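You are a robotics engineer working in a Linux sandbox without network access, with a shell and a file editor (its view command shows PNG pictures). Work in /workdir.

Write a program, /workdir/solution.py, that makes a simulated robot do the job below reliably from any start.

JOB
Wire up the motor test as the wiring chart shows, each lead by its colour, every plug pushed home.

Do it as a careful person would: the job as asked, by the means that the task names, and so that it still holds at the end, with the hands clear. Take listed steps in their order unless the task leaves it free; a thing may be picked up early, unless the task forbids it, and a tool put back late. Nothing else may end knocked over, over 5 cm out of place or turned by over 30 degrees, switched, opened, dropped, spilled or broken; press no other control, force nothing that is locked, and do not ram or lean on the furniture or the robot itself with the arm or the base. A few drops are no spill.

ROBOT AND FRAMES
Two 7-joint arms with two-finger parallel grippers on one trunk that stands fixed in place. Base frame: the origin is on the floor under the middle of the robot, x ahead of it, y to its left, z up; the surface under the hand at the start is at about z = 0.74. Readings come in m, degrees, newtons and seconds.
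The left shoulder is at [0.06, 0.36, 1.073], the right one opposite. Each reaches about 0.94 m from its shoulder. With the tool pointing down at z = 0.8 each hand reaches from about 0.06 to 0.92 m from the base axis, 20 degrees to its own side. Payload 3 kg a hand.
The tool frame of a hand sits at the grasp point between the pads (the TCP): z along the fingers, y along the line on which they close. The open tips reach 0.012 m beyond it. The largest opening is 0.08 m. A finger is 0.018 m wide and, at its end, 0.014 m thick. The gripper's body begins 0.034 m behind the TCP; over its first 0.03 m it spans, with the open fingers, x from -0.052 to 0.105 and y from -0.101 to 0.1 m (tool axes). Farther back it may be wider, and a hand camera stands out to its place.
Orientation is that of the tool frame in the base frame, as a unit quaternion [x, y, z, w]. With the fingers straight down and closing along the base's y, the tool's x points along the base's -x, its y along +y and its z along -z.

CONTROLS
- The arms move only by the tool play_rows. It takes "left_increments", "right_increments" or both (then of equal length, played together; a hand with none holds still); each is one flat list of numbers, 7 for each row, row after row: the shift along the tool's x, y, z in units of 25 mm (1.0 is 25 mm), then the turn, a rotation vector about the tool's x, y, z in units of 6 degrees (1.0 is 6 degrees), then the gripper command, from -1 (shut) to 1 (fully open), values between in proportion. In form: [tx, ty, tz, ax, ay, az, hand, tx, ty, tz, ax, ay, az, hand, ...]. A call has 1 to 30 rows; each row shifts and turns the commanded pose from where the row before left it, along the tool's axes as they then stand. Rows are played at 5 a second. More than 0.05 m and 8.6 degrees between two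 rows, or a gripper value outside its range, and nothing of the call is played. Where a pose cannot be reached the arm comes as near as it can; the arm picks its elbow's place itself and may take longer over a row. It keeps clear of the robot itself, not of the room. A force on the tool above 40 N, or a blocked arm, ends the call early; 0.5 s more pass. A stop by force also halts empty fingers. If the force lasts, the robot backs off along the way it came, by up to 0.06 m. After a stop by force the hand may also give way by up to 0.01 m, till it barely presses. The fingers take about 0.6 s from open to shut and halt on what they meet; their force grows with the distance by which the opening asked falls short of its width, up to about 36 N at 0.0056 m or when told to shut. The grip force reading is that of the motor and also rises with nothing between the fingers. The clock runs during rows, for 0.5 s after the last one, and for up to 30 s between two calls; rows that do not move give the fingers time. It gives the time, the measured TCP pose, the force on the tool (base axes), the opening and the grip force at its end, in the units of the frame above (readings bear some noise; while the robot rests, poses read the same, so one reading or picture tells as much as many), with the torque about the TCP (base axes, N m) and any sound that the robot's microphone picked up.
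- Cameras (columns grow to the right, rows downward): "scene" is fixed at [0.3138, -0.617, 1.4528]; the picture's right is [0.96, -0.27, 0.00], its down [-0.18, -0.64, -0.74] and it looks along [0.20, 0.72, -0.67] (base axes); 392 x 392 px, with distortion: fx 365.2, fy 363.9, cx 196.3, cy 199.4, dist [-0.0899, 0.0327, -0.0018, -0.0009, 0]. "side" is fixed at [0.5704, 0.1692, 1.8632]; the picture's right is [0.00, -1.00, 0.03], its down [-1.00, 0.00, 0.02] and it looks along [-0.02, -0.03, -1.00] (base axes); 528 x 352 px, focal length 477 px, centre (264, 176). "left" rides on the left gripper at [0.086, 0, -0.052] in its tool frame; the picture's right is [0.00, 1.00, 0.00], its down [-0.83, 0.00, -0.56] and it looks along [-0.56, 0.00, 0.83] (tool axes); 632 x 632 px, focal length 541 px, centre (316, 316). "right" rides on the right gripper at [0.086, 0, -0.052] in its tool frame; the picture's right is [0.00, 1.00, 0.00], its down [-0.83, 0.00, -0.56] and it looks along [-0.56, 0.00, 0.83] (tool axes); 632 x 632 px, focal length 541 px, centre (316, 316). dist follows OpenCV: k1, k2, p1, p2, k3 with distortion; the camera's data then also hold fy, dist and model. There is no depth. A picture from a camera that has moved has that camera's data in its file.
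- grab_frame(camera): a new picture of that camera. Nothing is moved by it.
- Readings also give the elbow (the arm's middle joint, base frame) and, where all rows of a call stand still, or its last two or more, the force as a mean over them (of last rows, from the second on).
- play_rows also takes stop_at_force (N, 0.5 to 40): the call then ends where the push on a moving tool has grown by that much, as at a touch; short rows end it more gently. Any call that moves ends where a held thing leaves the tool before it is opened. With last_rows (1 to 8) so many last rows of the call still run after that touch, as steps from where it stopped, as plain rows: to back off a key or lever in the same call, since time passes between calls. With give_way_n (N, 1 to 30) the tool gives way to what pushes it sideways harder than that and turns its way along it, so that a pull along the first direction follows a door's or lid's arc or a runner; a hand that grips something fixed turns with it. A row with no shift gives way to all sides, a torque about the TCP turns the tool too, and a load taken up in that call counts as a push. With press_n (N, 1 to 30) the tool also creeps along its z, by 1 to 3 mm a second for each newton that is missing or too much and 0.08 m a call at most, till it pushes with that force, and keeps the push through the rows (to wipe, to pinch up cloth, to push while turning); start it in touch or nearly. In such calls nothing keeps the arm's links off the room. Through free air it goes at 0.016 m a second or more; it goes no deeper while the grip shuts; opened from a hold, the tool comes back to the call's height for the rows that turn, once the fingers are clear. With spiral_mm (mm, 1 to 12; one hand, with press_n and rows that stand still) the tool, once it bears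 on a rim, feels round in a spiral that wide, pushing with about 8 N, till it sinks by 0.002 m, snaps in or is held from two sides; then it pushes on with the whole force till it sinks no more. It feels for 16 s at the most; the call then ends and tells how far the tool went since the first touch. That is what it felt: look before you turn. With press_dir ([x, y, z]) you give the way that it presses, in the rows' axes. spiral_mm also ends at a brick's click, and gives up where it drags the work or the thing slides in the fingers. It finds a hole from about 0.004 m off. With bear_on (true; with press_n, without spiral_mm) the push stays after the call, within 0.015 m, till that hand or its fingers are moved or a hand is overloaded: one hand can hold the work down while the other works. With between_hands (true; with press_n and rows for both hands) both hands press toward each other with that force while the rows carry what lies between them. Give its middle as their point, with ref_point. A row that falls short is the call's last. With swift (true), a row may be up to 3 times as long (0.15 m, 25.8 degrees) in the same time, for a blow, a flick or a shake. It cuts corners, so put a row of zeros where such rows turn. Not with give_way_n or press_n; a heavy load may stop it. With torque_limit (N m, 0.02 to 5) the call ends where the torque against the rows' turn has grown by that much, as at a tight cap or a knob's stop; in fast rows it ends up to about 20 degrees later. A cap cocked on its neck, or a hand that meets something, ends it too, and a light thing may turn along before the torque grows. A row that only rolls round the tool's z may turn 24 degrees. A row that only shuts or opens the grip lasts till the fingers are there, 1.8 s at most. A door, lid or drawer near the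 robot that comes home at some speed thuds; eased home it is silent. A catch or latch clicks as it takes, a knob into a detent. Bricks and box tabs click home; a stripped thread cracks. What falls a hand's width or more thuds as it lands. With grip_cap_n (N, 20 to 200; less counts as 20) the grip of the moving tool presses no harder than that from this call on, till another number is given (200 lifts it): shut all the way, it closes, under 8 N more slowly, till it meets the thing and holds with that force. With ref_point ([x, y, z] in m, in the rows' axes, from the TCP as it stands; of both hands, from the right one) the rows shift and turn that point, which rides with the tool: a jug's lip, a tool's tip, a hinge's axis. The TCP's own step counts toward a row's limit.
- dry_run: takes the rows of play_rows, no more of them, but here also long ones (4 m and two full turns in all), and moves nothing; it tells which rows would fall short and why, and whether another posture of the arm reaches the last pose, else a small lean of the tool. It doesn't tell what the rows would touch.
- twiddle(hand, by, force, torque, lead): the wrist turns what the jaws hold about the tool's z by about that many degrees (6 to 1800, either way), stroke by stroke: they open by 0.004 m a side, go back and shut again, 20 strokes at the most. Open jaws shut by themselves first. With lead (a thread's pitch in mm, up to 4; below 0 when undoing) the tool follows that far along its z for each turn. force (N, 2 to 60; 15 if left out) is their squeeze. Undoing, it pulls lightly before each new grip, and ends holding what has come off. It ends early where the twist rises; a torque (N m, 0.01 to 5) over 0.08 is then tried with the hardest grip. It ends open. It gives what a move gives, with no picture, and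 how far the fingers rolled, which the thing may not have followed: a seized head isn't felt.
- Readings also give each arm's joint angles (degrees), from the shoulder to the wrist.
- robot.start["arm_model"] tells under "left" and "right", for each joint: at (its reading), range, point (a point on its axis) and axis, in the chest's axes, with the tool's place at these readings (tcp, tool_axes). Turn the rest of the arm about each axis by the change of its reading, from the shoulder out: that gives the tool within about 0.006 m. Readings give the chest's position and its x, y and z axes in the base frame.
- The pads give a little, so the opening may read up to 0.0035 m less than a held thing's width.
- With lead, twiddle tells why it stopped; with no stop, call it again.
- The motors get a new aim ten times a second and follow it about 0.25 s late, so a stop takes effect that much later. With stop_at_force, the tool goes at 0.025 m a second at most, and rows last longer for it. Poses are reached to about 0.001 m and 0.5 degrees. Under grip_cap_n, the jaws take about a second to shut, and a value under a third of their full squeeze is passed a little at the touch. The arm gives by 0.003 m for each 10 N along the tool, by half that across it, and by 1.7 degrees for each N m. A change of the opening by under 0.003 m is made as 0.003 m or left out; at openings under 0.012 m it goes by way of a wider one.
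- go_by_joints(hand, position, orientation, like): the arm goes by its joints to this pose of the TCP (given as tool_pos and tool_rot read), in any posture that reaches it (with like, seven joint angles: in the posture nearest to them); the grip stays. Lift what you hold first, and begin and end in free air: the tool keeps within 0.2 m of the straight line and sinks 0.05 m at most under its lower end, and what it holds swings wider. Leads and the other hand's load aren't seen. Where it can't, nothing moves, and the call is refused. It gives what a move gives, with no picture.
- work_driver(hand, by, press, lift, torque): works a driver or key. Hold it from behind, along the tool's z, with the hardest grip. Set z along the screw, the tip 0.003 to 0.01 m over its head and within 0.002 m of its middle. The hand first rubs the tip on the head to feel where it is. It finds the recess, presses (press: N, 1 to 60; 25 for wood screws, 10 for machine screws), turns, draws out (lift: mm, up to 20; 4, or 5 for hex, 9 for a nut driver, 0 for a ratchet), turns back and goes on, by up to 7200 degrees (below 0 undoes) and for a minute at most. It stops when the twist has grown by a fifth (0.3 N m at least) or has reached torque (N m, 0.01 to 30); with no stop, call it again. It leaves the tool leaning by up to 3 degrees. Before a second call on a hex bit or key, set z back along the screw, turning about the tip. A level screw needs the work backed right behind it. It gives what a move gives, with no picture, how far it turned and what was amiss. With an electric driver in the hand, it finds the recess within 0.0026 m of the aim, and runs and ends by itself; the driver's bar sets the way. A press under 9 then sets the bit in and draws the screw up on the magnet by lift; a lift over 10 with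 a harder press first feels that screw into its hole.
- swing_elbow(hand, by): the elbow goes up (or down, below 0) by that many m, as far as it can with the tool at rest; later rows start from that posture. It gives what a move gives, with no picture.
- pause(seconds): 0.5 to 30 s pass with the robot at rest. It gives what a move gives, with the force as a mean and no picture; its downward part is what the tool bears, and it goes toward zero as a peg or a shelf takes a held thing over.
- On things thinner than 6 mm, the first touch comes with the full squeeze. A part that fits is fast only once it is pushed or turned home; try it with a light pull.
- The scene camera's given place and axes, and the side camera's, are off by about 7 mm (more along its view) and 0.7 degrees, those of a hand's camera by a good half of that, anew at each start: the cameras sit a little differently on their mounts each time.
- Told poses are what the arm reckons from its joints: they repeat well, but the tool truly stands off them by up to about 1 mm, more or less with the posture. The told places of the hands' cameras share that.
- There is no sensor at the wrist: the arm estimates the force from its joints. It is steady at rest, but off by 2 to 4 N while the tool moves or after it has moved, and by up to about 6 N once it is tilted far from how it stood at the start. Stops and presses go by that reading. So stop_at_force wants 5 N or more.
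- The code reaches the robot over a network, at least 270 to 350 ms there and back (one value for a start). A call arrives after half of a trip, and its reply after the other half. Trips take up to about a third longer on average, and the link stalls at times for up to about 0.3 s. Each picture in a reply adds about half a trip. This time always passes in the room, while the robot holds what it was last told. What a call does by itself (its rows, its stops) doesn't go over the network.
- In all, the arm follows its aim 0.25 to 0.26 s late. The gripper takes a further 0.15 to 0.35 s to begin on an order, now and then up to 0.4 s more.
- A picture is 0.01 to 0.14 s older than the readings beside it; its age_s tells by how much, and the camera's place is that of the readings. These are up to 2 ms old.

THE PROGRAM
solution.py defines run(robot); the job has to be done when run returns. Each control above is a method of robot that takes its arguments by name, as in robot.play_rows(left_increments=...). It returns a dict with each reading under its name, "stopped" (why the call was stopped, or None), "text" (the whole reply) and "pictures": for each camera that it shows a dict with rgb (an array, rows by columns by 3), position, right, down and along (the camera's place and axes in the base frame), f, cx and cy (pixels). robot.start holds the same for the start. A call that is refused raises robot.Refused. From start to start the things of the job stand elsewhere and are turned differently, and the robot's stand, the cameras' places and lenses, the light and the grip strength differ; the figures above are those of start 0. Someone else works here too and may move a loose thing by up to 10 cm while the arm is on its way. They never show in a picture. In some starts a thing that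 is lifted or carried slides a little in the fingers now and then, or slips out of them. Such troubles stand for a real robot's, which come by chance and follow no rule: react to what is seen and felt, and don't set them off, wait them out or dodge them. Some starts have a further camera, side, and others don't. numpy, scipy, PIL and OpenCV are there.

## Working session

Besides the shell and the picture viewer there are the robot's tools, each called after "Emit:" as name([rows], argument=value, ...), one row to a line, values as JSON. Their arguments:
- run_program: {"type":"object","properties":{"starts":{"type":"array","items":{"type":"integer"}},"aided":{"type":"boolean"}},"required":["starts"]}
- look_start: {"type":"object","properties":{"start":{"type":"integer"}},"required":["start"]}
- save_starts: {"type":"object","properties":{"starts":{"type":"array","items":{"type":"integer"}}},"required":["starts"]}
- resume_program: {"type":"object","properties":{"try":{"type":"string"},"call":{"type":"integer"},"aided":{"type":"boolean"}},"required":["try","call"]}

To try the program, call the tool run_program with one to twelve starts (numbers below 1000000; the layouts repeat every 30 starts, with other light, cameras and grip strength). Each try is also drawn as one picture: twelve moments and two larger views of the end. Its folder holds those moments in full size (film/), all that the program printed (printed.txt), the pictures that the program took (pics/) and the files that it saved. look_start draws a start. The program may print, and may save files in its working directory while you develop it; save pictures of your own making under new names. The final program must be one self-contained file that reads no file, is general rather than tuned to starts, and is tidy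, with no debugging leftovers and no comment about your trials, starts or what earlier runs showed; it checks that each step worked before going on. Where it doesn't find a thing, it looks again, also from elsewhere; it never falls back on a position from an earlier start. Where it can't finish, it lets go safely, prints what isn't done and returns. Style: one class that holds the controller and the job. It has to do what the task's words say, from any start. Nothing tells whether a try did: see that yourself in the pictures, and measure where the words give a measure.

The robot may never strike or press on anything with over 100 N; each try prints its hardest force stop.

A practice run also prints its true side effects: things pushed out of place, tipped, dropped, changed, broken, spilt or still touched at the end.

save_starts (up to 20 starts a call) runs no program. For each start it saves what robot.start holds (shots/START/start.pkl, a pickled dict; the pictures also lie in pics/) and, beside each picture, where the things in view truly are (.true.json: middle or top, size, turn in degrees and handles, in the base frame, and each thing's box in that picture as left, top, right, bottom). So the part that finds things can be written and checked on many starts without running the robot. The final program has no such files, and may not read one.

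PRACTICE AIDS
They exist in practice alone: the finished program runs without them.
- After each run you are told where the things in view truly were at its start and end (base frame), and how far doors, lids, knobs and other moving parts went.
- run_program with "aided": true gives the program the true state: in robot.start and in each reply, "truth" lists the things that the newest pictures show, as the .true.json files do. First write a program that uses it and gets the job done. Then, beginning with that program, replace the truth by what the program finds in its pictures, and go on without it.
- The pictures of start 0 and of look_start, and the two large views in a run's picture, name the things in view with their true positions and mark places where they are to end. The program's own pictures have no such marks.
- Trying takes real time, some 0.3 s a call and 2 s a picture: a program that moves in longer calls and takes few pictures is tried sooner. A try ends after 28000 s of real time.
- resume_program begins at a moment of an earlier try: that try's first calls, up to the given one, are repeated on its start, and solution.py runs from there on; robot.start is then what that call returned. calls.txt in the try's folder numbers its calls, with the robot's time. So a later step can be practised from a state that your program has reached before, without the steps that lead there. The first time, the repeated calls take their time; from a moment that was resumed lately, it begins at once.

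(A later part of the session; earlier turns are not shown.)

```bash
cd /workdir && sed -n 1,420p src/d_job.py
```

```text
    # ------------------------------------------------------------------ survey

    def photograph(self, targets):
        """Sends hands to viewpoints and takes a picture with each."""
        if any(self.twists(hand, target) for hand, target in targets.items()):
            self.clear_hands()
        self.move({hand: self.aloft(hand, target) for hand, target in targets.items()})
        return [self.snapshot(hand) for hand in targets]

    def survey(self):
        """Looks over the table and notes where the boxes, the leads and the loose plugs are."""
        shots, self.overview = [], []
        for x, ys, tilt in ((0.62, (0.47, -0.36), 22), (0.68, (0.24, -0.1), 22), (0.53, (0.2, -0.14), 3),
                            (0.41, (0.4, -0.12), 22)):
            shots += self.photograph({hand: self.viewpoint(np.array([x, y, LYING]), 0.5, tilt=tilt)
                                      for hand, y in zip(SIDE, ys)})
        if not self.cameras:
            self.cameras = {hand: self.calibrate([s for s in shots if s.hand == hand]) for hand in SIDE}
        self.overview = [self.develop(shot) for shot in shots]
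        further = [(0.6, 0.17), (0.74, 0.3), (0.55, 0.33)]
        while not self.find_boxes(self.overview):
            if not further:
                raise Setback("the boxes were not found")
            x, y = further.pop(0)
            self.overview += map(self.develop, self.photograph(
                {hand: self.viewpoint(np.array([x, y - 0.34 * (hand == "right"), LYING]), 0.46, tilt=12)
                 for hand in SIDE}))
        self.map_table()
        if not self.chart:
            self.consult_chart()
        self.snags = {colour: self.find_snag(colour) for colour in LEADS if self.anchor(colour) is None}
        self.surveyed = True

    def consult_chart(self):
        foot = np.mean([self.socket(name) for name in BACK_ROW], 0) + [0.2, 0, 0.07]
        for hand, shift, distance in (("left", 0, 0.52), ("right", 0, 0.52), ("left", 0.06, 0.46),
                                      ("right", -0.06, 0.58)):
            self.visit(hand, self.viewpoint(foot + [0, shift, 0], distance, -12 * SIDE[hand], -12))
            self.chart = self.read_chart(self.look(hand), foot)
            note(self.chart)  #D
            if self.chart:
                return
        raise Setback("the wiring chart could not be read")

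    def occupied(self, plane):
        """The places of a level grid where all views that show them show something broad that is not wood."""
        seen, bare = np.zeros((2, *plane.shape[:2]), bool)
        for view in self.overview:
            where = pixels(view, plane)
            shown, tones = sample(view.free * self.off_solids(view), where) > 0.99, sample(view.tones, where)
            wooden = (np.linalg.norm(tones[..., :2] - WOOD, axis=2) < 0.045) & (tones[..., 2] > -0.5)
            cores = cv2.blur((shown & ~wooden).astype("f4"), (11, 11)) > 0.78
            seen |= shown
            bare |= shown & (cv2.dilate(cores.astype("u1"), np.ones((11, 11))) == 0)
        return seen & ~bare

    def map_table(self):
        """Notes where there is clutter or no table, what may be in a palm's way, and where each lead lies."""
        floor = lattice(np.arange(0.12, 0.92, 0.002), np.arange(-0.62, 0.72, 0.002), TABLE)
        low, *high = (self.occupied(floor + UP * height) for height in (0, 0.05, 0.07))
        tall = np.any(high, 0)
        self.clutter, self.tall = (floor[::3, ::3][mask[::3, ::3]] for mask in (low | tall, tall))
        dyed = np.zeros((len(LEADS), *low.shape), bool)
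        for view in self.overview:
            where, shown = pixels(view, floor), view.free * self.off_solids(view)
            dyed |= [sample(self.share(view, colour) * shown, where) > 0.3 for colour in LEADS]
        self.cables = {colour: floor[mask & ~low] for colour, mask in zip(LEADS, dyed)}

    def find_snag(self, colour):
        """If a lead may run under boxes: their names, their side, and a place there from which to lift it."""
        for plug in self.sight_plugs(self.overview, colour, 0.3):
            cable, places = self.cables[colour], {}
            cable = cable[within((cable - plug.front) @ turned(bearing(plug.axis)), (-0.29, 0, -0.13, 0.13))]
            side = np.sign(plug.front[1] - np.mean([box.place[1] for box in self.boxes.values()]))
            for name, box in self.boxes.items():
                x0, x1, _, y1 = BOXES[name]["body"]
                local = (cable - box.place) @ turned(box.yaw) * [1, side, 1]
                if within(local, (x0 - 0.014, x1 + 0.014, 0, y1 + 0.014)).sum() > 3:
                    places[name] = self.on_box(box, (x0 + x1) / 2, side * (y1 + 0.06))
            if places:
                return Thing(boxes=set(places), side=side, place=max(places.values(), key=lambda p: p[0]))
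        return None

    def under_stand(self, colour):
        """Whether the stand may be on this lead, and is still bare, so that a hand can raise it."""
        return not self.home and bool(self.snags.get(colour)) and "stand" in self.snags[colour].boxes

    # ------------------------------------------------------------------ room for the hands

    def solids(self):
        """The boxes and the seated plugs as (origin, yaw, area, top)."""
        for name, box in self.boxes.items():
            for top, area in [(BOXES[name]["top"], BOXES[name]["body"])] + BOXES[name]["humps"]:
                yield box.place, box.yaw, area, top
        for name in self.home:
            place = self.socket(name)
            yield place, 0, (-0.007, 0.007, -0.007, 0.007), place[2] + 0.042

    def gap(self, points):
        """Distance from each point to the nearest solid, sideways or down."""
        least = np.full(points.shape[:-1], 1.0)
        for origin, yaw, (x0, x1, y0, y1), top in self.solids():
            x, y, _ = np.moveaxis((points - origin) @ turned(yaw), -1, 0)
            beside = np.hypot(np.maximum(np.maximum(x0 - x, x - x1), 0), np.maximum(np.maximum(y0 - y, y - y1), 0))
            least = np.minimum(least, np.where(beside > 0, np.maximum(beside, points[..., 2] - top),
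                                               points[..., 2] - top))
        return least

    @staticmethod
    def hand_points(place, attitude, opening):
        """Points on the underside of a hand: fingers first, then palm, bracket and camera."""
        fingers = [(x, side * (opening / 2 + y), z) for x in (-0.009, 0.009) for side in (-1, 1)
                   for y, z in ((0, 0.012), (0.013, 0.011), (0.018, -0.008), (0.026, -0.025))]
        palm = [(x, y, z) for y in np.linspace(-0.1, 0.1, 21)
                for x, z in ((-0.012, -0.034), (0.012, -0.034), (-0.024, -0.05), (0.024, -0.05))]
        rest = [(x, y, z) for y in (-0.016, 0, 0.016) for x, z in (
            (-0.052, -0.046), (-0.03, -0.046), (0.09, -0.048), (0.072, -0.06), (0.106, -0.072))]
        return place + np.array(fingers + palm + rest) @ tool_axes(attitude).T

    @staticmethod
    def nearest(points, others):
        """Distance from each point to the nearest of the others, as seen from above."""
        return cKDTree(others[:, :2]).query(points[..., :2])[0] if len(others) else np.ones(points.shape[:-1])

    def stretch(self, hand, name):
        return span(self.socket(name), self.shoulder(hand))

    def serves(self, hand, name):
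        """Whether a hand reaches a socket upright, or is as near to it as the other one and can lean."""
        return self.stretch(hand, name) < max(REACH, self.stretch(OTHER[hand], name) + 0.015)

    def slants(self, hand, name):
        """The best and the greatest slant of a plug for this socket; below zero, the hand leans and reaches farther."""
        most = np.clip(np.degrees((REACH + 0.005 - self.stretch(hand, name)) / WRIST), -14, 18)
        return min(most - 8, 0), most

    def plugging_yaw(self, hand, name, anchor):
        """The yaw in which a hand has room at a socket and lets the cable fall clear of the others.

        The cable leaves by the hand's back, which should face the robot and the lead's other end.
        """
        low, high = self.yaw_range(hand, self.socket(name))

        def cost(yaw):
            home = self.over(hand, self.socket(name), -PIN, yaw)
            room = self.gap(self.hand_points(home.place, home.attitude, 0.024)[16:]).min()
            wrist = home.place - WRIST * tool_axes(home.attitude)[:, 2]
            away = abs(wrap(yaw - bearing(anchor - home.place)))
            return (1e4 * (max(0.008 - room, 0) + max(span(wrist, self.shoulder(hand)) - REACH - 0.005, 0))
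                    + 0.06 * abs(SIDE[hand] * yaw - 60) + 0.3 * abs(wrap(yaw - 180))
                    + 0.4 * span(anchor, home.place) * away + 0.5 * max(away - 110, 0))

        return min(SIDE[hand] * np.arange(max(low + 15, -200), high - 5, 5), key=cost)

    @staticmethod
    def turning_place(hand, wish):
        """The place nearest to the wish in which both wrists can do their part in turning a plug."""
        x = np.clip(wish[0], 0.44, 0.55)
        return np.array([x, SIDE[hand] * np.clip(SIDE[hand] * wish[1], 0.4 - 0.62 * x, 0.28), TURNING_HEIGHT])

    def free_spot(self, hand, colour, anchor, sockets):
        """Open table within the cable's reach of the anchor, from where a hand can serve a socket.

        A plug that lands there may be dragged some way toward the anchor, and needs room there too.
        """
        spots = lattice(np.arange(0.3, 0.8, 0.02), np.arange(-0.42, 0.48, 0.02), LYING).reshape(-1, 3)
        lying = [points for other, points in self.cables.items() if other != colour]
        room = np.minimum(self.gap(spots * [1, 1, 0]), self.nearest(spots, self.clutter) + 0.005)
        apart = self.nearest(spots, np.concatenate(lying + [np.zeros((0, 3))]))
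        ways = unit((anchor - spots) * [1, 1, 0])
        dragged = spots + 0.07 * ways
        palms = dragged[:, None] + np.cross(ways, UP)[:, None] * np.linspace(-0.1, 0.1, 11)[:, None] + UP * 0.046
        cramped = np.maximum(0.05 - self.gap(dragged * [1, 1, 0]), 0) + 0.02 * (self.gap(palms).min(1) < 0)
        takers = [h for h in SIDE if any(self.serves(h, name) for name in sockets)]

        def strain(taker, spot):
            low, high = self.yaw_range(taker, spot)
            yaw = SIDE[taker] * self.wrist_yaw(taker, bearing(anchor - spot))
            return (150 * max(span(spot, self.shoulder(taker)) - 0.7, 0) + 0.2 * max(low + 25 - yaw, yaw + 25 - high, 0)
                    + 100 * max(-0.2 - SIDE[taker] * spot[1], 0))

        def cost(k):
            spot, length = spots[k], span(spots[k], anchor)
            turning = self.turning_place(hand, spot + 0.17 * ways[k])
            return (100 * max(0.11 - room[k], 0) + 200 * max(0.07 - room[k], 0) + 60 * max(0.06 - apart[k], 0)
                    + 100 * cramped[k] + 200 * max(length - 0.32, 0) + 5 * abs(length - 0.24)
                    + 50 * max(0.32 - spot[0], 0) + 200 * max(span(spot, turning) - 0.23, 0)
                    + min(25, *(strain(taker, spot) for taker in takers))
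                    + sum(4 for used in self.used_spots[colour] if span(used, spot) < 0.05)
                    + 200 * max(abs(span(spot, self.shoulder(hand)) - 0.49) - 0.15, 0))

        best = min(range(len(spots)), key=cost)
        note("spot", spots[best], "cost %.1f room %.3f apart %.3f anchor %.3f cramped %.3f" % (cost(best), room[best], apart[best], span(spots[best], anchor), cramped[best]))  #D
        return spots[best]

    # ------------------------------------------------------------------ picking up

    def open_sockets(self, colour):
        return [name for name in self.chart[colour] if name not in self.home]

    def anchor(self, colour):
        """Where the other end of a lead is: in its socket, or where it was laid."""
        seated = [name for name in self.chart[colour] if name in self.home]
        return self.socket(seated[0]) if seated else self.laid.get(colour)

    def sight_plugs(self, views, colour, least=0.4, grounds=(TABLE,)):
        """The loose plugs of a colour that the views show at least so clearly, each once."""
        plugs = [plug for view, ground in product(views, grounds) for plug in self.plugs_in(view, colour, ground)]
        kept = []
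        for plug in sorted(plugs, key=lambda p: -p.score):
            if (plug.score > least and any(self.reaches(hand, plug.front) for hand in SIDE)
                    and all(span(self.middle(plug), self.middle(other)) > 0.02 for other in kept)):
                kept.append(plug)
        return kept[:len(self.open_sockets(colour))]

    @staticmethod
    def middle(plug):
        return plug.front - plug.axis * BARREL / 2

    def hindrances(self, plug):
        """Gives a function that rates what lies on or beside a lead where the pads take it, and where they land."""
        view = plug.view
        others = np.max([self.share(view, colour) for colour in LEADS if colour != plug.colour], 0)
        anything = np.maximum(others, self.share(view, plug.colour))
        bulk = cv2.blur(anything, (round(0.009 * view.focal / np.linalg.norm(view.place - plug.front)),) * 2)

        def seen(image, middle, angle, xs, ys):
            spots = lattice(np.arange(*xs, 0.002), np.arange(*ys, 0.002)) @ turned(angle).T
            return sample(image, pixels(view, middle + np.array([spots, -spots])))

        def rate(middle, angle, run_up, skew, opening):
            across = seen(others, middle + UP * 0.004, angle, (-0.01, 0.011), (-0.004, 0.005)).mean()
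            beside = seen(anything, middle, angle, (-0.01, 0.011), (0.009, opening / 2 + 0.015)).mean((1, 2)).max()
            length = 0.014 + 0.006 * (run_up > 0)
            under = seen(bulk, middle + (run_up + 0.014 - length) * heading(angle), angle + skew,
                         (-length, length), (opening / 2, opening / 2 + 0.019)).max()
            return 150 * max(across - 0.03, 0) + 3 * beside + 40 * max(under - 0.75, 0)

        return rate

    def barrel_grasps(self, plug, hindrance):
        """Ways to lift a plug. One that is not direct only serves to lay it elsewhere."""
        sockets, snag, angle = self.open_sockets(plug.colour), self.snags.get(plug.colour), bearing(plug.axis)
        stretches = {hand: min(self.stretch(hand, name) for name in sockets) for hand in SIDE}
        for slide, run_up, toll, skews in ((0, 0, 0, 4), (-0.004, 0, 0.8, 4), (0, 0.04, 3, 2), (0, 0.06, 4, 2),
                                           (0, -0.045, 8, 2)):
            for skew in 12 * np.arange(-skews, skews + 1):
                middle, opening = self.middle(plug) + plug.axis * slide, 0.02 + 0.0003 * abs(skew) + 4e-6 * skew ** 2
                basic = (toll + hindrance(middle, angle, run_up, skew, opening)
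                         + abs(skew) / 12 * (1 + 2 * bool(run_up)) + (skew / 30) ** 2)
                for hand, flip, roll in product(SIDE, (0, 180), (0, -3, 3, -6, 6)):
                    attitude = np.array([self.wrist_yaw(hand, angle + 180 + flip + skew), roll, 0])
                    direct = not (flip or snag) and any(self.serves(hand, name) for name in sockets)
                    cost = (basic + abs(roll) / 4 + 7 * (not direct) + 2 * bool(flip)
                            + 10 * bool(snag and snag.side != SIDE[hand])
                            + 100 * direct * max(stretches[hand] - max(0.73, min(stretches.values())), 0))
                    place = middle - tool_axes(attitude)[:, 2] * BITE
                    yield Thing(kind="lift", hand=hand, landing=place + run_up * plug.axis, place=place,
                                attitude=attitude, opening=opening, direct=direct, cost=cost)

    def prospects(self, plug, places):
        """What it costs to move a plug along the table to each of these places."""
        middle, anchor = self.middle(plug), self.anchor(plug.colour)
        barred = self.gap(np.linspace(middle, places, 6)[1:]).min(0) < 0
        taut = 0 if anchor is None else np.maximum(self.nearest(places, anchor[None]) - 0.36, 0)
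        lacks = (np.maximum(0.08 - self.gap(places * [1, 1, 0]), 0)
                 + np.maximum(0.09 - self.nearest(places, self.clutter), 0)
                 + np.maximum(0.06 - self.nearest(places, middle[None]), 0))
        return MOVING_COST + 30 * bool(self.snags.get(plug.colour)) + 200 * (barred + lacks + 2 * taut)

    def tows(self, plug, hindrance):
        """Ways to pinch the cable behind a plug and draw the plug out by it."""
        middle = self.middle(plug)
        shifts = np.array([length * heading(angle) for length in (0.05, 0.08, 0.12) for angle in range(0, 360, 15)])
        for tail, point, angle in self.follow_cable(plug):
            landing = np.append(point[:2], plug.ground + 0.0125)
            ways = (landing + shifts - middle) * [1, 1, 0]
            pulls = np.maximum(np.linalg.norm(ways, axis=1, keepdims=True) - tail, 0)
            costs = self.prospects(plug, middle + pulls * unit(ways)) + 20 * np.linalg.norm(shifts, axis=1)
            for skew in range(-45, 46, 15):
                opening = 0.02 + 0.0003 * abs(skew)
                toll = 40 * abs(tail - 0.05) + abs(skew) / 10 + hindrance(point, angle, 0, skew, opening)
                for k, hand, flip in product(np.argsort(costs)[:9:4], SIDE, (0, 180)):
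                    yield Thing(kind="tow", hand=hand, landing=landing, place=landing + shifts[k] + UP * 0.012,
                                attitude=np.array([self.wrist_yaw(hand, angle + flip + skew), 0, 0]),
                                opening=opening, cost=costs[k] + toll)

    def shoves(self, plug, hindrance):
        """Ways to push a plug along a box, or away from it, with the fingers shut."""
        middle = self.middle(plug)
        toll = 2 + hindrance(middle, bearing(plug.axis), 0, 0, 0.02) / 4
        box = min(self.boxes.values(), key=lambda box: span(self.on_box(box, 0.03, 0), middle))
        for angle, length in product(box.yaw + np.arange(0, 360, 15), (0.03, 0.06, 0.09)):
            way, across = heading(angle), heading(angle + 90)
            lead = 0.022 + 0.024 * abs(way @ plug.axis)
            cost = self.prospects(plug, middle[None] + way * (length + lead - 0.008))[0] + toll + 20 * length
            for aside, tilt, flip, hand in product((0, -0.005, 0.005, -0.01, 0.01), (0, -20, 20), (-90, 90), SIDE):
                attitude = np.array([self.wrist_yaw(hand, angle + flip), 0, tilt])
                point = middle + aside * across - tool_axes(attitude)[:, 2] * (BITE + 0.0015)
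                yield Thing(kind="shove", hand=hand, landing=point - lead * way, place=point + length * way,
                            attitude=attitude, opening=0.0, cost=cost + 400 * abs(aside) + abs(tilt) / 20)

    def easiest(self, plug):
        """The easiest way to lift a plug, or else to move it, if a hand has room for any."""
        hindrance = self.hindrances(plug)
        best = self.cheapest(plug, self.barrel_grasps(plug, hindrance), None)
        if best is None or best.cost > MOVING_COST:
            best = self.cheapest(plug, [*self.tows(plug, hindrance), *self.shoves(plug, hindrance)], best)
        return best

    def cheapest(self, plug, ways, best):
        """Adds to each way the cost of reach, room and earlier misses; gives the best."""
        low, tall = (points[np.abs(self.nearest(points, self.middle(plug)[None]) - 0.17) < width]
                     for points, width in ((self.clutter, 0.15), (self.tall, 0.135)))
        for way in sorted(ways, key=lambda way: way.cost):
            hand, travel, way.plug = way.hand, span(way.landing, way.place), plug
            places = np.linspace(way.landing, way.place, 1 + int(np.ceil(travel / 0.035)))
            way.cost += (5 * (1 - plug.score) + 2 * span(way.place, self.shoulder(hand))
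                         + 100 * max(-0.25 - SIDE[hand] * way.place[1], 0))
            if (best and way.cost > best.cost) or not all(self.reaches(hand, p, way.attitude[0]) for p in places):
                continue
            points = places[:, None] + self.hand_points(np.zeros(3), way.attitude, way.opening)
            gaps = self.gap(points)
            room = min(gaps[:, :16].min() - 0.001, gaps[:, 16:].min())
            if room < -0.001:
                continue
            near = np.clip(1.2 - self.nearest(points, tall).min(0) / 0.016, 0, 1)
            brush = sum(part.max() for part in np.array_split(near, 6))
            way.cost += (1500 * max(0.004 - room, 0) + brush * (30 if travel else 10)
                         + 5 * (self.nearest(points[:, :16], low).min() < 0.004))
            for miss in self.misses:
                turned_alike = np.abs(miss.attitude - way.attitude).max() < 10
                alike = (span(miss.landing, way.landing) < 0.012) * (1 + turned_alike)
                way.cost += (1 + 5 * alike) * (span(miss.place, way.place) < 0.012)
            best = way if best is None or way.cost < best.cost else best
        return best

    def remember_miss(self, grasp):
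        self.misses.append(Thing(landing=grasp.landing, place=grasp.place, attitude=grasp.attitude))

    def best_grasp(self, plugs):
        """The easiest grasp; of a lead that runs under a box, the outer plug is preferred."""
        snag = plugs and self.snags.get(plugs[0].colour)
        outer = max(plugs, key=lambda plug: snag.side * self.middle(plug)[1]) if snag else None
        return min(filter(None, map(self.easiest, plugs)), default=None,
                   key=lambda way: way.cost - 12 * (way.plug is outer))

    def search(self, colour):
        """Looks over the table, first where the lead is expected, till a plug can be taken."""
        expected = self.laid.get(colour)
        spots = [(0.45, 0.22), (0.45, -0.12), (0.66, 0.42), (0.66, -0.32), (0.7, 0.05), (0.4, 0.5), (0.4, -0.4)]
        if expected is not None:
            spots = [expected[:2] + [0.04, 0]] + sorted(spots, key=lambda spot: span(spot, expected))
        views, sockets = [], self.open_sockets(colour)
        for spot in spots:
            hand = min(SIDE, key=lambda h: (SIDE[h] * spot[1] < -0.2, min(self.stretch(h, name) for name in sockets)))
            self.visit(hand, self.viewpoint(np.array([*spot, LYING]), 0.4, tilt=15))
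            views.append(self.look(hand))
            plugs = self.sight_plugs(views, colour)
            grasp = self.best_grasp(plugs)
            if grasp and (grasp.cost < 11 or len(plugs) == len(sockets)):
                return grasp
        grasp = grasp or self.best_grasp(self.sight_plugs(views, colour, 0.25, GROUNDS))
        if grasp is None:
            raise Setback(f"no {colour} plug could be found and taken")
        return grasp

    def approach(self, colour):
        """Brings a hand over a loose plug of this colour and gives the grasp, as seen from there."""
        seen = self.sight_plugs(self.overview, colour) if colour in self.cables else []
        grasp, lost, view = self.best_grasp(seen) or self.search(colour), None, None
        for attempt in range(5):
            hand, aim = grasp.hand, grasp
            below = aim.place if aim.kind == "lift" else aim.landing
            hover = goal(below + UP * 0.1, (aim.attitude[0], 0, 0), aim.opening)
            if not self.visit(hand, hover):
                self.remember_miss(aim)
                raise Setback(f"the hand did not get over the {colour} plug")
            if aim.kind != "lift" or (attempt > 1 and aim.plug.view is view):
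                return aim
            view = self.look(hand)
            grasp = self.best_grasp(self.sight_plugs([view], colour) or [
                plug for plug in self.plugs_in(view, colour, aim.plug.ground)
                if span(self.middle(plug), self.middle(aim.plug)) < 0.012])
            if grasp is None and lost and span(lost.place, aim.place) < 0.012:
                return aim
            if grasp is None:
                self.remember_miss(aim)
                grasp, lost = self.search(colour), aim
            elif (grasp.hand == hand and grasp.kind == "lift" and span(grasp.place, hover.place) < 0.05
                  and abs(grasp.attitude[0] - hover.attitude[0]) < 50):
                return grasp
        raise Setback(f"the {colour} plug did not stay in sight")

    def creep(self, hand, target):
        """Moves gently to a goal; tells whether nothing was in the way."""
        for _ in range(2):
            self.move({hand: [goal(target.place, target.attitude, step=0.005)]}, stop_at_force=10)
            if np.linalg.norm(self.place(hand) - target.place) < 0.0025:
                return True
        return False

    def take(self, grasp):
        """Comes down, goes along the table if the grasp asks for it, and tells whether it then holds a barrel.

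        A run-up to a plug shoves aside what lies close to it.
        """
        hand, height = grasp.hand, 0.07 if self.nearest(grasp.landing, self.tall) < 0.14 else 0.035
        self.must_move({hand: [goal(grasp.landing + UP * height, grasp.attitude, grasp.opening)]})
        if not self.creep(hand, goal(grasp.landing, grasp.attitude)):
            return False
        if grasp.kind == "tow":
            self.set_fingers(hand, 0.0015)
            self.move({hand: [goal(grasp.landing + UP * 0.012, grasp.attitude, step=0.006)]})
        arrived = span(grasp.landing, grasp.place) == 0 or self.creep(hand, grasp)
        if grasp.kind == "lift" and arrived and 0.008 < self.set_fingers(hand, 0) < 0.0128:
            return True
        self.set_fingers(hand, max(grasp.opening, self.width(hand) + 0.012))
        return False
```

```bash
cd /workdir && sed -n 420,894p src/d_job.py
```

```text
    def pick(self, colour):
        """Lifts a loose plug of this colour off the table and gives the grasp."""
        grasp = self.approach(colour)
        hand = grasp.hand
        note("grasp", colour, hand, grasp.place, grasp.attitude.round(), grasp.kind.upper().replace("LIFT", "RUNUP") * (span(grasp.landing, grasp.place) > 0), grasp.landing, "cost %.1f score %.2f" % (grasp.cost, grasp.plug.score), self.middle(grasp.plug), round(bearing(grasp.plug.axis)), "TRUE", true_plugs(colour))  #D
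        self.cables.pop(colour, None)
        if not self.take(grasp):
            self.remember_miss(grasp)
            raise Setback(f"the {colour} plug could not be lifted where it lay")
        axes, way = self.axes(hand), np.sign(grasp.plug.axis @ self.axes(hand)[:, 0])
        middle = (self.middle(grasp.plug) - self.place(hand)) @ axes * [1, 0, 1]
        self.held[hand] = Thing(colour=colour, axis=np.array([way, 0, 0]), front=middle + [way * BARREL / 2, 0, 0])
        self.carry(hand, [goal(grasp.place + UP * 0.05, grasp.attitude, step=0.015)])
        if self.snags.get(colour):
            self.draw_out(hand, self.snags[colour])
        else:
            self.lift(hand)
        return grasp

    def hanging(self, hand, point, height, inset):
        """The goal in which a lead's other plug hangs this high, as near over a point as the arm allows."""
        shoulder, z = self.shoulder(hand), TABLE + HANG + height
        reach = np.clip(span(point, shoulder) - inset, 0.28, 0.66 - 0.9 * max(z - 1.24, 0))
        place = shoulder + reach * heading(bearing(point - shoulder))
        return goal([*place[:2], z], (20 * SIDE[hand], 0, 0), step=0.035)

    def lift(self, hand):
        """Lifts a plug: with a slack cable if the other one is seated, else till the lead hangs free."""
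        colour, spot = self.held[hand].colour, self.place(hand)
        loose = len(self.open_sockets(colour)) == 2
        if not loose:
            way = self.anchor(colour) - spot
            spot = spot + unit(way) * max(span(way, (0, 0)) - 0.24, 0)
        self.carry(hand, [goal([*spot[:2], 0.97], (self.attitude(hand)[0], 0, 0), step=0.02)])
        self.untwist(hand)
        if loose:
            self.carry(hand, [self.hanging(hand, spot, 0, 0), self.hanging(hand, spot, 0.11, 0.05)])

    def draw_out(self, hand, snag):
        """Takes a plug round to the side of the box that its cable runs under, and lifts it there.

        Pulled level, the cable would drag the box by a foot. From the side a low box only rocks till
        the cable has slipped past; the stand could tip over, so the other hand holds it up.
        """
        helper, attitude = OTHER[hand], (self.attitude(hand)[0], 0, 0)
        path = [self.place(hand)] + [point for point in np.linspace(self.place(hand), snag.place, 8)
                                     if self.reaches(hand, point, attitude[0])]
        height = next(z for z in np.arange(0.85, 1, 0.01) if all(
            self.gap(self.hand_points([*point[:2], z], attitude, 0.012)).min() > 0.012 for point in path))
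        note("outward", snag.boxes, len(path), path[-1], height)  #D
        self.surveyed = False
        self.carry(hand, [goal([*point[:2], height], attitude, step=0.02) for point in (path[0], path[-1])])
        if not self.under_stand(self.held[hand].colour) or snag.side != SIDE[hand]:
            return self.lift(hand)
        rest = self.raise_stand(helper, snag.side)
        try:
            self.lift(hand)
        finally:
            if rest and self.width(helper) > 0.03:
                self.move({helper: [rest]})
            self.set_fingers(helper, 0.07)
            self.send(helper, self.parking(helper))

    def raise_stand(self, hand, side):
        """Takes the motor beside its saddle and raises that end of the stand; gives the goal that lowers it."""
        stand = self.boxes["stand"]
        attitude = (stand.yaw + 90 * side, 0, -25)
        for along, height in ((0.024, 0.031), (0.028, 0.033), (0.021, 0.034)):
            grip = self.on_box(stand, 0.005, 0.006 + along * side) + UP * height
            above = goal(grip + UP * 0.045, attitude, 0.07)
            if not (self.send(hand, above) and self.creep(hand, goal(grip, attitude))):
                break
            if (0.036 < self.set_fingers(hand, 0) < 0.046
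                    and self.move({hand: [goal(grip + UP * 0.022, attitude, step=0.006)]})):
                return goal(grip - UP * 0.002, attitude, step=0.006)
            self.set_fingers(hand, 0.07)
        return None

    def carry(self, hand, goals, others=None):
        """Moves a held plug and makes sure that it came along."""
        arrived = self.move({hand: goals, **(others or {})})
        if self.width(hand) < 0.007:
            raise Setback(f"the {self.held.pop(hand).colour} plug slipped out of the fingers")
        if not arrived:
            raise Setback("an arm did not get where it was sent")

    def lay_out(self, hand, socket, later):
        """Lands the free plug of a hanging lead on open table near the first socket."""
        colour = self.held[hand].colour
        spot = self.laid[colour] = self.free_spot(hand, colour, socket, later)
        if self.snags.pop(colour, None):
            self.sight_held(hand)
        inset = 0.05 * self.held[hand].axis[0]
        self.carry(hand, [self.hanging(hand, spot, 0.11, inset), self.hanging(hand, spot, 0.01, inset)])
        return self.turning_place(hand, spot + 0.17 * heading(bearing(socket - spot)))

    def put_down(self, hand):
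        """Lays the held plug on open table, its back toward the lead's other end, and lets it go."""
        held = self.held[hand]
        anchor = self.anchor(held.colour)
        anchor = self.place(hand) if anchor is None else anchor
        spot = self.free_spot(hand, held.colour, anchor, self.open_sockets(held.colour))
        low, high = self.yaw_range(hand, spot)
        yaw = self.wrist_yaw(hand, bearing(anchor - spot) + 180 * (held.axis[0] < -0.5))
        yaw = SIDE[hand] * np.clip(SIDE[hand] * yaw, low + 10, high - 10)
        depth = max(0.012, *(held.front[2] + held.axis[2] * length + radius
                             for length, radius in ((PIN, 0.002), (0, RADIUS), (-0.042, 0.004))))
        self.visit(hand, goal([*spot[:2], TABLE + depth + 0.04], (yaw, 0, 0)))
        self.creep(hand, goal([*spot[:2], TABLE + depth + 0.002], (yaw, 0, 0)))
        del self.held[hand]
        self.laid[held.colour] = spot
        self.used_spots[held.colour].append(spot)
        self.set_fingers(hand, 0.026)
        self.rise(hand, 0.87)

    # ------------------------------------------------------------------ turning a plug in the hand

    def held_plug(self, hand):
        held, axes = self.held[hand], self.axes(hand)
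        return Thing(colour=held.colour, front=self.place(hand) + axes @ held.front, axis=axes @ held.axis)

    def slant(self, hand):
        """The angle from the fingers to the held plug, counted toward the camera."""
        return bearing(self.held[hand].axis[::-2])

    def sits_well(self, hand, name):
        """Whether the held plug points as this socket needs it, and stands out as far as it should."""
        held, (best, most) = self.held[hand], self.slants(hand, name)
        return (best - 18 < self.slant(hand) < most and abs(held.front[2] - PROUD) < 0.007
                and abs(self.middle(held)[0]) < 0.006)

    @staticmethod
    def grip(slant):
        """Where, in the tool's axes, the face is of a barrel that is well held at this slant."""
        return (PROUD - BARREL / 2) * UP + BARREL / 2 * heading(slant)[[1, 2, 0]]

    def refit(self, view, plug, leeway):
        """Corrects the place of a plug that is between a hand's fingers, if its face shows clearly."""
        side = view.tool_axes[:, 1]
        fit = self.fit_plug(view, plug, np.column_stack([plug.axis, side, np.cross(plug.axis, side)]), leeway)
        best = fit if fit.face > 0.45 else plug  #D
        note("held", "score %.2f sides %.2f face %.2f" % (getattr(plug, "score", 0), fit.sides, fit.face), "front", ((best.front - view.tool) @ view.tool_axes * 1000).round(1), "slant %.1f" % np.degrees(np.arctan2(*(best.axis @ view.tool_axes)[::2])), "TRUE", [((np.array(c) - view.tool) @ view.tool_axes * 1000).round(1).tolist() + [y, t] for c, y, t in true_plugs(plug.colour) if span(c, view.tool) < 0.05 and abs(c[2] - view.tool[2]) < 0.04])  #D
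        return fit if fit.face > 0.45 else plug

    def sight_held(self, hand):
        """Looks how the held plug sits between the pads by now; gives the view."""
        view, plug = self.look(hand), self.held_plug(hand)
        found = self.find_held(view, plug, range(-100, 101, 5))
        self.note_held(hand, self.refit(view, found if found.score > 1.3 else plug, (1, 1, 1, 0.1, 0.3)))
        return view

    def note_held(self, hand, plug):
        axes = self.axes(hand)
        self.held[hand] = Thing(colour=plug.colour, front=(plug.front - self.place(hand)) @ axes,
                                axis=unit(plug.axis @ axes * [1, 0, 1]))

    def turn_plug(self, hand, where, new_slant):
        """Has the other hand hold the pin while this one takes the barrel at a new slant."""
        helper, yaw, clearance = OTHER[hand], 90 * SIDE[hand], 0.0046
        aim = 125 + min(new_slant, 0) / 2

        def pointing(plug):
            return bearing([-plug.axis[2], plug.axis[1] * -SIDE[hand]]) % 360

        def at_pin(plug, back):
            attitude = (yaw, 0, pointing(plug) - 200)
            return goal(plug.front + plug.axis * clearance - tool_axes(attitude)[:, 2] * (0.012 + back), attitude,
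                        0.026, 0.045 if back else 0.02)

        wanted = Thing(front=where, axis=tool_axes((yaw, 0, aim))[:, 2])
        for _ in range(4):
            slant = self.slant(hand)
            if not -40 < slant < 108:
                raise Setback(f"the {self.held[hand].colour} plug lay the wrong way in the fingers")
            attitude = (yaw, 0, np.clip(aim - slant, 25, 132))
            self.carry(hand, [goal(where - tool_axes(attitude) @ self.held[hand].front, attitude, step=0.03)],
                       {helper: [at_pin(wanted, 0.2)]})
            self.sight_held(hand)
            plug = self.held_plug(hand)
            if abs(self.slant(hand) - slant) < 10:
                self.must_move({helper: [at_pin(plug, 0.03), at_pin(plug, 0)]})
                width = self.set_fingers(helper, 0)
                if 0.0012 < width < 0.0045:
                    break
                clearance += 0.0013 if width > 0.0045 else -0.001
                self.set_fingers(helper, 0.026)
                self.move({helper: [at_pin(plug, 0.12)]})
        else:
            raise Setback(f"the pin of the {plug.colour} plug was missed")
        try:
            self.set_fingers(hand, 0.03)
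            attitude, grip = (yaw, 0, pointing(plug) - new_slant), self.grip(new_slant)
            self.must_move({hand: [goal(plug.front - tool_axes(attitude) @ grip, attitude)]})
            plug = self.refit(self.look(hand), plug, (2, 1.5, 1.5, 0.2, 2))
            self.note_held(hand, plug)
            if np.abs(self.held[hand].front - grip).max() > 0.0015:
                self.must_move({hand: [goal(plug.front - tool_axes(attitude) @ grip, attitude)]})
                self.note_held(hand, plug)
        finally:
            width = self.set_fingers(hand, 0)
            self.set_fingers(helper, 0.026)
            self.move({helper: [at_pin(plug, 0.06)]})
        if not 0.009 < width < 0.0128:
            raise Setback(f"the {plug.colour} plug was not taken over")
        self.carry(hand, [goal(self.place(hand), (yaw / 2, 0, 0))], {helper: [self.parking(helper)]})

    # ------------------------------------------------------------------ plugging in

    def tip_in_hand(self, hand):
        """The tip of the held pin in the tool's axes; pictures show it too far along the line of sight."""
        held = self.held[hand]
        return held.front + held.axis * PIN + self.tip_error[hand] * np.array([0.7, 0, -1])

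    def tip(self, hand):
        return self.place(hand) + self.axes(hand) @ self.tip_in_hand(hand)

    def over(self, hand, hole, height, yaw, step=0.045):
        """The goal in which the held plug stands upright with its tip this high over the hole."""
        attitude = (yaw, 0, -self.slant(hand))
        return goal(hole + UP * height - tool_axes(attitude) @ self.tip_in_hand(hand), attitude, step=step)

    def sight_socket(self, hand, name, yaw, lift):
        """Looks at a socket from above, or from beside where it glares; gives its hole and the view."""
        hole = self.socket(name)
        for shift in ((0, 0, 0), (0, 0.04, 0), (0, -0.04, 0), (0.04, 0, 0.02)):
            self.carry(hand, lift + [self.over(hand, hole + turned(yaw) @ shift, 0.065, yaw, 0.03)])
            view, lift = self.sight_held(hand), []
            found, clearness = self.find_ring(view, hole, 0.016)
            note("ring", ((found - hole) * 1000).round(1), "%.2f" % clearness)  #D
            if not self.sits_well(hand, name):
                raise Slid(f"the {self.held[hand].colour} plug slid in the fingers")
            if clearness > (0.07 if span(found, hole) < (0.006 if name in self.doubted else 0.0025) else 0.14):
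                self.boxes[name.split()[0]].place += found - hole
                self.surveyed = self.surveyed and span(found, hole) < 0.008
                return found, view
        self.doubted.add(name)
        self.surveyed = False
        raise Setback(f"the socket {name} was not where it had been")

    def line_up(self, hand, name, yaw):
        """Clears a socket of cables and brings the pin close over it; gives the place of its hole."""
        high, lift = self.over(hand, self.socket(name), 0.97 - PROUD - PIN - self.socket(name)[2], yaw), []
        if self.twists(hand, high):
            self.swing_to(hand, high)
        for length in (0.014, 0.02, 0.026, None):
            hole, view = self.sight_socket(hand, name, yaw, lift)
            way = self.cable_over(view, hole, self.laid)
            if length and way is not None:
                lift = self.sweep(hand, hole, yaw, way, length)
                continue
            self.carry(hand, [self.over(hand, hole, 0.04, yaw, 0.03), self.over(hand, hole, 0.014, yaw, 0.02)])
            view = self.sight_held(hand)
            if not (length and self.crosses_pin(view, self.held_plug(hand))):
                break
            lift = self.unhooking(hand)
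        closer, clearness = self.find_ring(view, hole, 0.004)
        note("ring", ((closer - hole) * 1000).round(1), "%.2f" % clearness)  #D
        if not self.sits_well(hand, name):
            raise Slid(f"the {self.held[hand].colour} plug slid in the fingers")
        return closer if clearness > 0.08 else hole

    def unhooking(self, hand):
        """Goals that draw the cable straight, so that a loop of it slips off the held pin."""
        here, attitude, anchor = self.place(hand), self.attitude(hand), self.anchor(self.held[hand].colour)
        top = here - 0.07 * heading(bearing(here - self.shoulder(hand)))
        top[2] = anchor[2] + np.sqrt(max(0.32 ** 2 - span(top, anchor) ** 2, 0.2 ** 2))
        note("UNHOOK", top)  #D
        return [goal(place, attitude, step=0.03) for place in (here + UP * 0.08, top, here + UP * 0.08)]

    def sweep(self, hand, hole, yaw, way, length):
        """Pushes a cable off a socket with the held plug's pin; gives the goals that lift it again."""
        def room(way):
            end = self.over(hand, hole + way * length, 0, yaw)
            return self.gap(self.hand_points(end.place, end.attitude, 0.012)).min()

        way = way if room(way) > min(0.002, room(-way)) else -way
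        start, end = hole - way * 0.011, hole + way * length
        note("sweep", way, length, room(way))  #D
        self.carry(hand, [self.over(hand, start, 0.04, yaw, 0.03), self.over(hand, start, 0.012, yaw, 0.02)])
        self.move({hand: [self.over(hand, start, 0.0005, yaw, 0.004), self.over(hand, end, 0.0005, yaw, 0.004)]},
                  stop_at_force=8)
        return [self.over(hand, end - way * 0.003, 0.01, yaw, 0.005), self.over(hand, end, 0.04, yaw, 0.03)]

    def insert(self, hand, name):
        """Presses the held plug into a socket and lets go of it there."""
        colour = self.held[hand].colour
        yaw = self.plugging_yaw(hand, name, self.anchor(colour))
        note("insert", name, hand, "yaw", yaw)  #D
        hole = self.line_up(hand, name, yaw)
        for mouth in self.feel_for(hand, hole, yaw):
            snapped, stayed = self.press(hand, 26)
            if snapped and stayed:
                self.tip_error[hand] += 0.4 * np.clip(hole[2] - PIN - self.tip(hand)[2], -0.002, 0.002)
                break
            if snapped or self.tip(hand)[2] < mouth[2] - 0.0065:
                if not self.ease_home(hand, mouth, (yaw, 0, -self.slants(hand, name)[0]), snapped):
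                    self.stuck.add(name)
                break
        else:
            raise Slid(f"the {colour} plug did not find the socket {name}")
        note("home", name, name not in self.stuck, ((self.tip(hand) - hole) @ tool_axes((yaw, 0, 0)) * 1000).round(1), "tip_error %.1f" % (1000 * self.tip_error[hand]))  #D
        self.home[name] = colour
        del self.held[hand]
        self.set_fingers(hand, 0.024)
        self.move({hand: [goal(self.place(hand) + UP * 0.03, self.attitude(hand), step=0.015),
                          goal([*self.place(hand)[:2], 0.99], self.attitude(hand))]})

    def feel_for(self, hand, hole, yaw):
        """Pecks round a hole with the pin; yields the place of its mouth whenever the pin sinks in.

        The picture tells the tip's place only along a slanting line of sight, so the height of a
        touch beside the hole also tells how far beside it was.
        """
        sight = self.axes(hand) @ (self.tip_in_hand(hand) - CAMERA_PLACE)
        slant = sight * [1, 1, 0] / -sight[2]
        ahead = unit(slant)
        aside = np.cross(UP, ahead)
        touches = []
        for forth, side in ((0, 0), (0, 0), (1.3, 0), (-1.3, 0), (0, 1.4), (0, -1.4), (2.6, 0), (-2.6, 0),
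                            (1.3, 1.4), (-1.3, -1.4), (1.3, -1.4), (-1.3, 1.4)):
            late = min(touches, default=0)
            mouth = hole + (forth * ahead + side * aside) / 1000 + 0.7 * late * slant - UP * late
            for _ in range(2):
                self.carry(hand, [self.over(hand, mouth, 0.003, yaw, 0.005)])
                if span(self.tip(hand), mouth) < 0.0006:
                    break
            stroke = (mouth - UP * 0.0055 - self.tip(hand)) @ self.axes(hand)
            start = self.tip(hand)  #D
            depth = 0
            for stroke in (stroke, 0.003 * unit(stroke), 0.003 * unit(stroke)):
                ran = self.play({hand: [self.row(hand, stroke / 2)] * 2}, 1)
                before, depth = depth, mouth[2] - self.tip(hand)[2]
                note("peck", (forth, side), "start", ((start - mouth) * 1000).round(1), "end", ((self.tip(hand) - mouth) * 1000).round(1), "depth %.1f" % ((depth + late) * 1000), "F", self.force(hand))  #D
                if not (ran and max(0.0018, before + 0.0005) < depth < 0.0047):
                    break
            if ran and depth >= 0.0047:
                yield mouth
            touches.append(min(depth + late, 0.002))
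            self.play({hand: [self.row(hand, 0.013 * UP @ self.axes(hand))]})
            if min(touches) < -0.005:
                return

    def press(self, hand, push):
        """Pushes the held plug down and eases off; tells whether it snapped, and whether it stayed down.

        Under load the arm gives way outward, which would cock the plug, so the push leans inward.
        """
        outward = heading(bearing(self.place(hand) - self.shoulder(hand)))
        way = (unit(-UP - 0.22 * outward) @ self.axes(hand)).tolist()
        ran = self.play({hand: [self.row(hand)] * 8}, press_n=push, press_dir=way)
        snapped, deepest = "snap" in str(self.state.get("heard")), self.place(hand)[2]
        note("press", push, snapped, self.tip(hand), "F", self.force(hand), "w", self.width(hand))  #D
        self.play({hand: [self.row(hand)] * 4}, press_n=4, press_dir=way)
        note("rise %.2f" % (1000 * (self.place(hand)[2] - deepest)), "SPRANG" * bool(self.place(hand)[2] >= deepest + 0.0003), self.state.get("heard"))  #D
        return snapped, not ran or self.place(hand)[2] < deepest + 0.0003

    def ease_home(self, hand, mouth, attitude, snapped):
        """Lets a plug that binds in its socket right itself, takes it anew and presses again."""
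        for _ in range(3):
            standing = Thing(colour=self.held[hand].colour, axis=-UP,
                             front=np.append(mouth[:2], self.held_plug(hand).front[2]))
            self.set_fingers(hand, 0.018)
            standing = self.refit(self.look(hand), standing, (2, 1.5, 1, 2, 2))
            self.move({hand: [goal(standing.front - tool_axes(attitude) @ self.grip(-attitude[2]), attitude)]})
            if self.set_fingers(hand, 0) < 0.007:
                raise Setback(f"the {standing.colour} plug fell out of its socket")
            self.note_held(hand, standing)
            heard, stayed = self.press(hand, 30)
            snapped = snapped or heard
            if snapped and stayed:
                return True
        return False

    # ------------------------------------------------------------------ the job

    def wire(self, colour):
        """Brings one loose plug of this colour into a socket, or to where it is easier to take."""
        sockets, grasp = self.open_sockets(colour), self.pick(colour)
        hand = grasp.hand
        name = min(sockets, key=lambda n: (not self.serves(hand, n), n in BACK_ROW, self.stretch(hand, n)))
        if len(sockets) == 2:
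            where = self.lay_out(hand, self.socket(name), [n for n in sockets if n != name or not grasp.direct])
        else:
            where = self.turning_place(hand, self.anchor(colour) + [-0.15, -0.04 * SIDE[hand], 0])
        if not grasp.direct:
            return self.put_down(hand)
        for _ in range(3):
            if not self.sits_well(hand, name):
                self.turn_plug(hand, where, self.slants(hand, name)[0])
            try:
                return self.insert(hand, name)
            except Setback as setback:
                note("SLID", setback)  #D
                trouble = setback
            if hand not in self.held:
                raise trouble
            self.untwist(hand)
            if not isinstance(trouble, Slid):
                break
        # Let go upright, a plug may stay hanging on a pad by its cable.
        self.surveyed = False
        self.turn_plug(hand, where, 90)
        raise trouble

    def recover(self):
        """Lays down what is held and lifts the hands."""
        for hand in SIDE:
            if hand in self.held and self.width(hand) < 0.007:
                del self.held[hand]
            if hand not in self.held:
                self.opening[hand] = max(self.opening[hand], 0.024)
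            self.rise(hand, 0.95)
        for hand in list(self.held):
            self.put_down(hand)

    def next_lead(self, vain):
        """Chooses the next lead; a troublesome one waits.

        One that is under the stand is freed first. Then come the front sockets, as cables fall toward the robot.
        """
        leads = [colour for colour in LEADS if self.open_sockets(colour) and vain[colour] < 12]
        return min(leads, default=None, key=lambda colour: (
            vain[colour] // 6, len(self.open_sockets(colour)), not self.under_stand(colour),
            sum(name in BACK_ROW for name in self.chart[colour]), span(*map(self.socket, self.chart[colour]))))

    def check_seated(self):
        """Looks at every seated plug, and takes those that are gone off the list."""
        self.survey()
        note("seated", {name: round(max(self.stands_at(view, self.socket(name), c) for view in self.overview), 2) for name, c in self.home.items()})  #D
        gone = [name for name, colour in self.home.items()
                if all(self.stands_at(view, self.socket(name), colour) < 0.45 for view in self.overview)]
        for name in gone:
            del self.home[name]
            self.stuck.discard(name)
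        return not gone

    def work(self):
        """Wires lead after lead; after setbacks it takes a new look at the table."""
        vain, setbacks = dict.fromkeys([None, *LEADS], 0), 0
        while vain[None] < 5:
            colour, seated = None, len(self.home)
            try:
                self.recover()
                if not self.surveyed:
                    self.check_seated()
                colour = self.next_lead(vain)
                if setbacks >= DEV_SETBACKS or self.state["clock"] > 2300:  #D
                    self.check_seated()  #D
                    break  #D
                if colour:
                    note("=====", colour, self.open_sockets(colour))  #D
                    self.wire(colour)
                elif self.check_seated():
                    break
            except TROUBLES as setback:
                print(f"Setback: {setback}.")
                note("SETBACK", setback, "" if isinstance(setback, Setback) else __import__("traceback").format_exc())  #D
                setbacks += 1
                self.surveyed = self.surveyed and setbacks % 3 > 0
            vain[colour] += len(self.home) <= seated
        self.finish()

    def finish(self):
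        """Lets go, takes the hands clear and says how far the job got."""
        for step in (self.recover, self.clear_hands):
            try:
                step()
            except TROUBLES as setback:
                print(f"While clearing up: {setback}.")
        undone = ([f"no {colour} plug in {name}" for colour in self.chart for name in self.open_sockets(colour)]
                  + [f"the plug in {name} may not be home" for name in sorted(self.stuck)])
        if not self.chart:
            undone = ["nothing is wired, as the boxes or the chart could not be made out"]
        print("Not done: " + "; ".join(undone) + "." if undone else "All plugs are home as the chart shows.")
```

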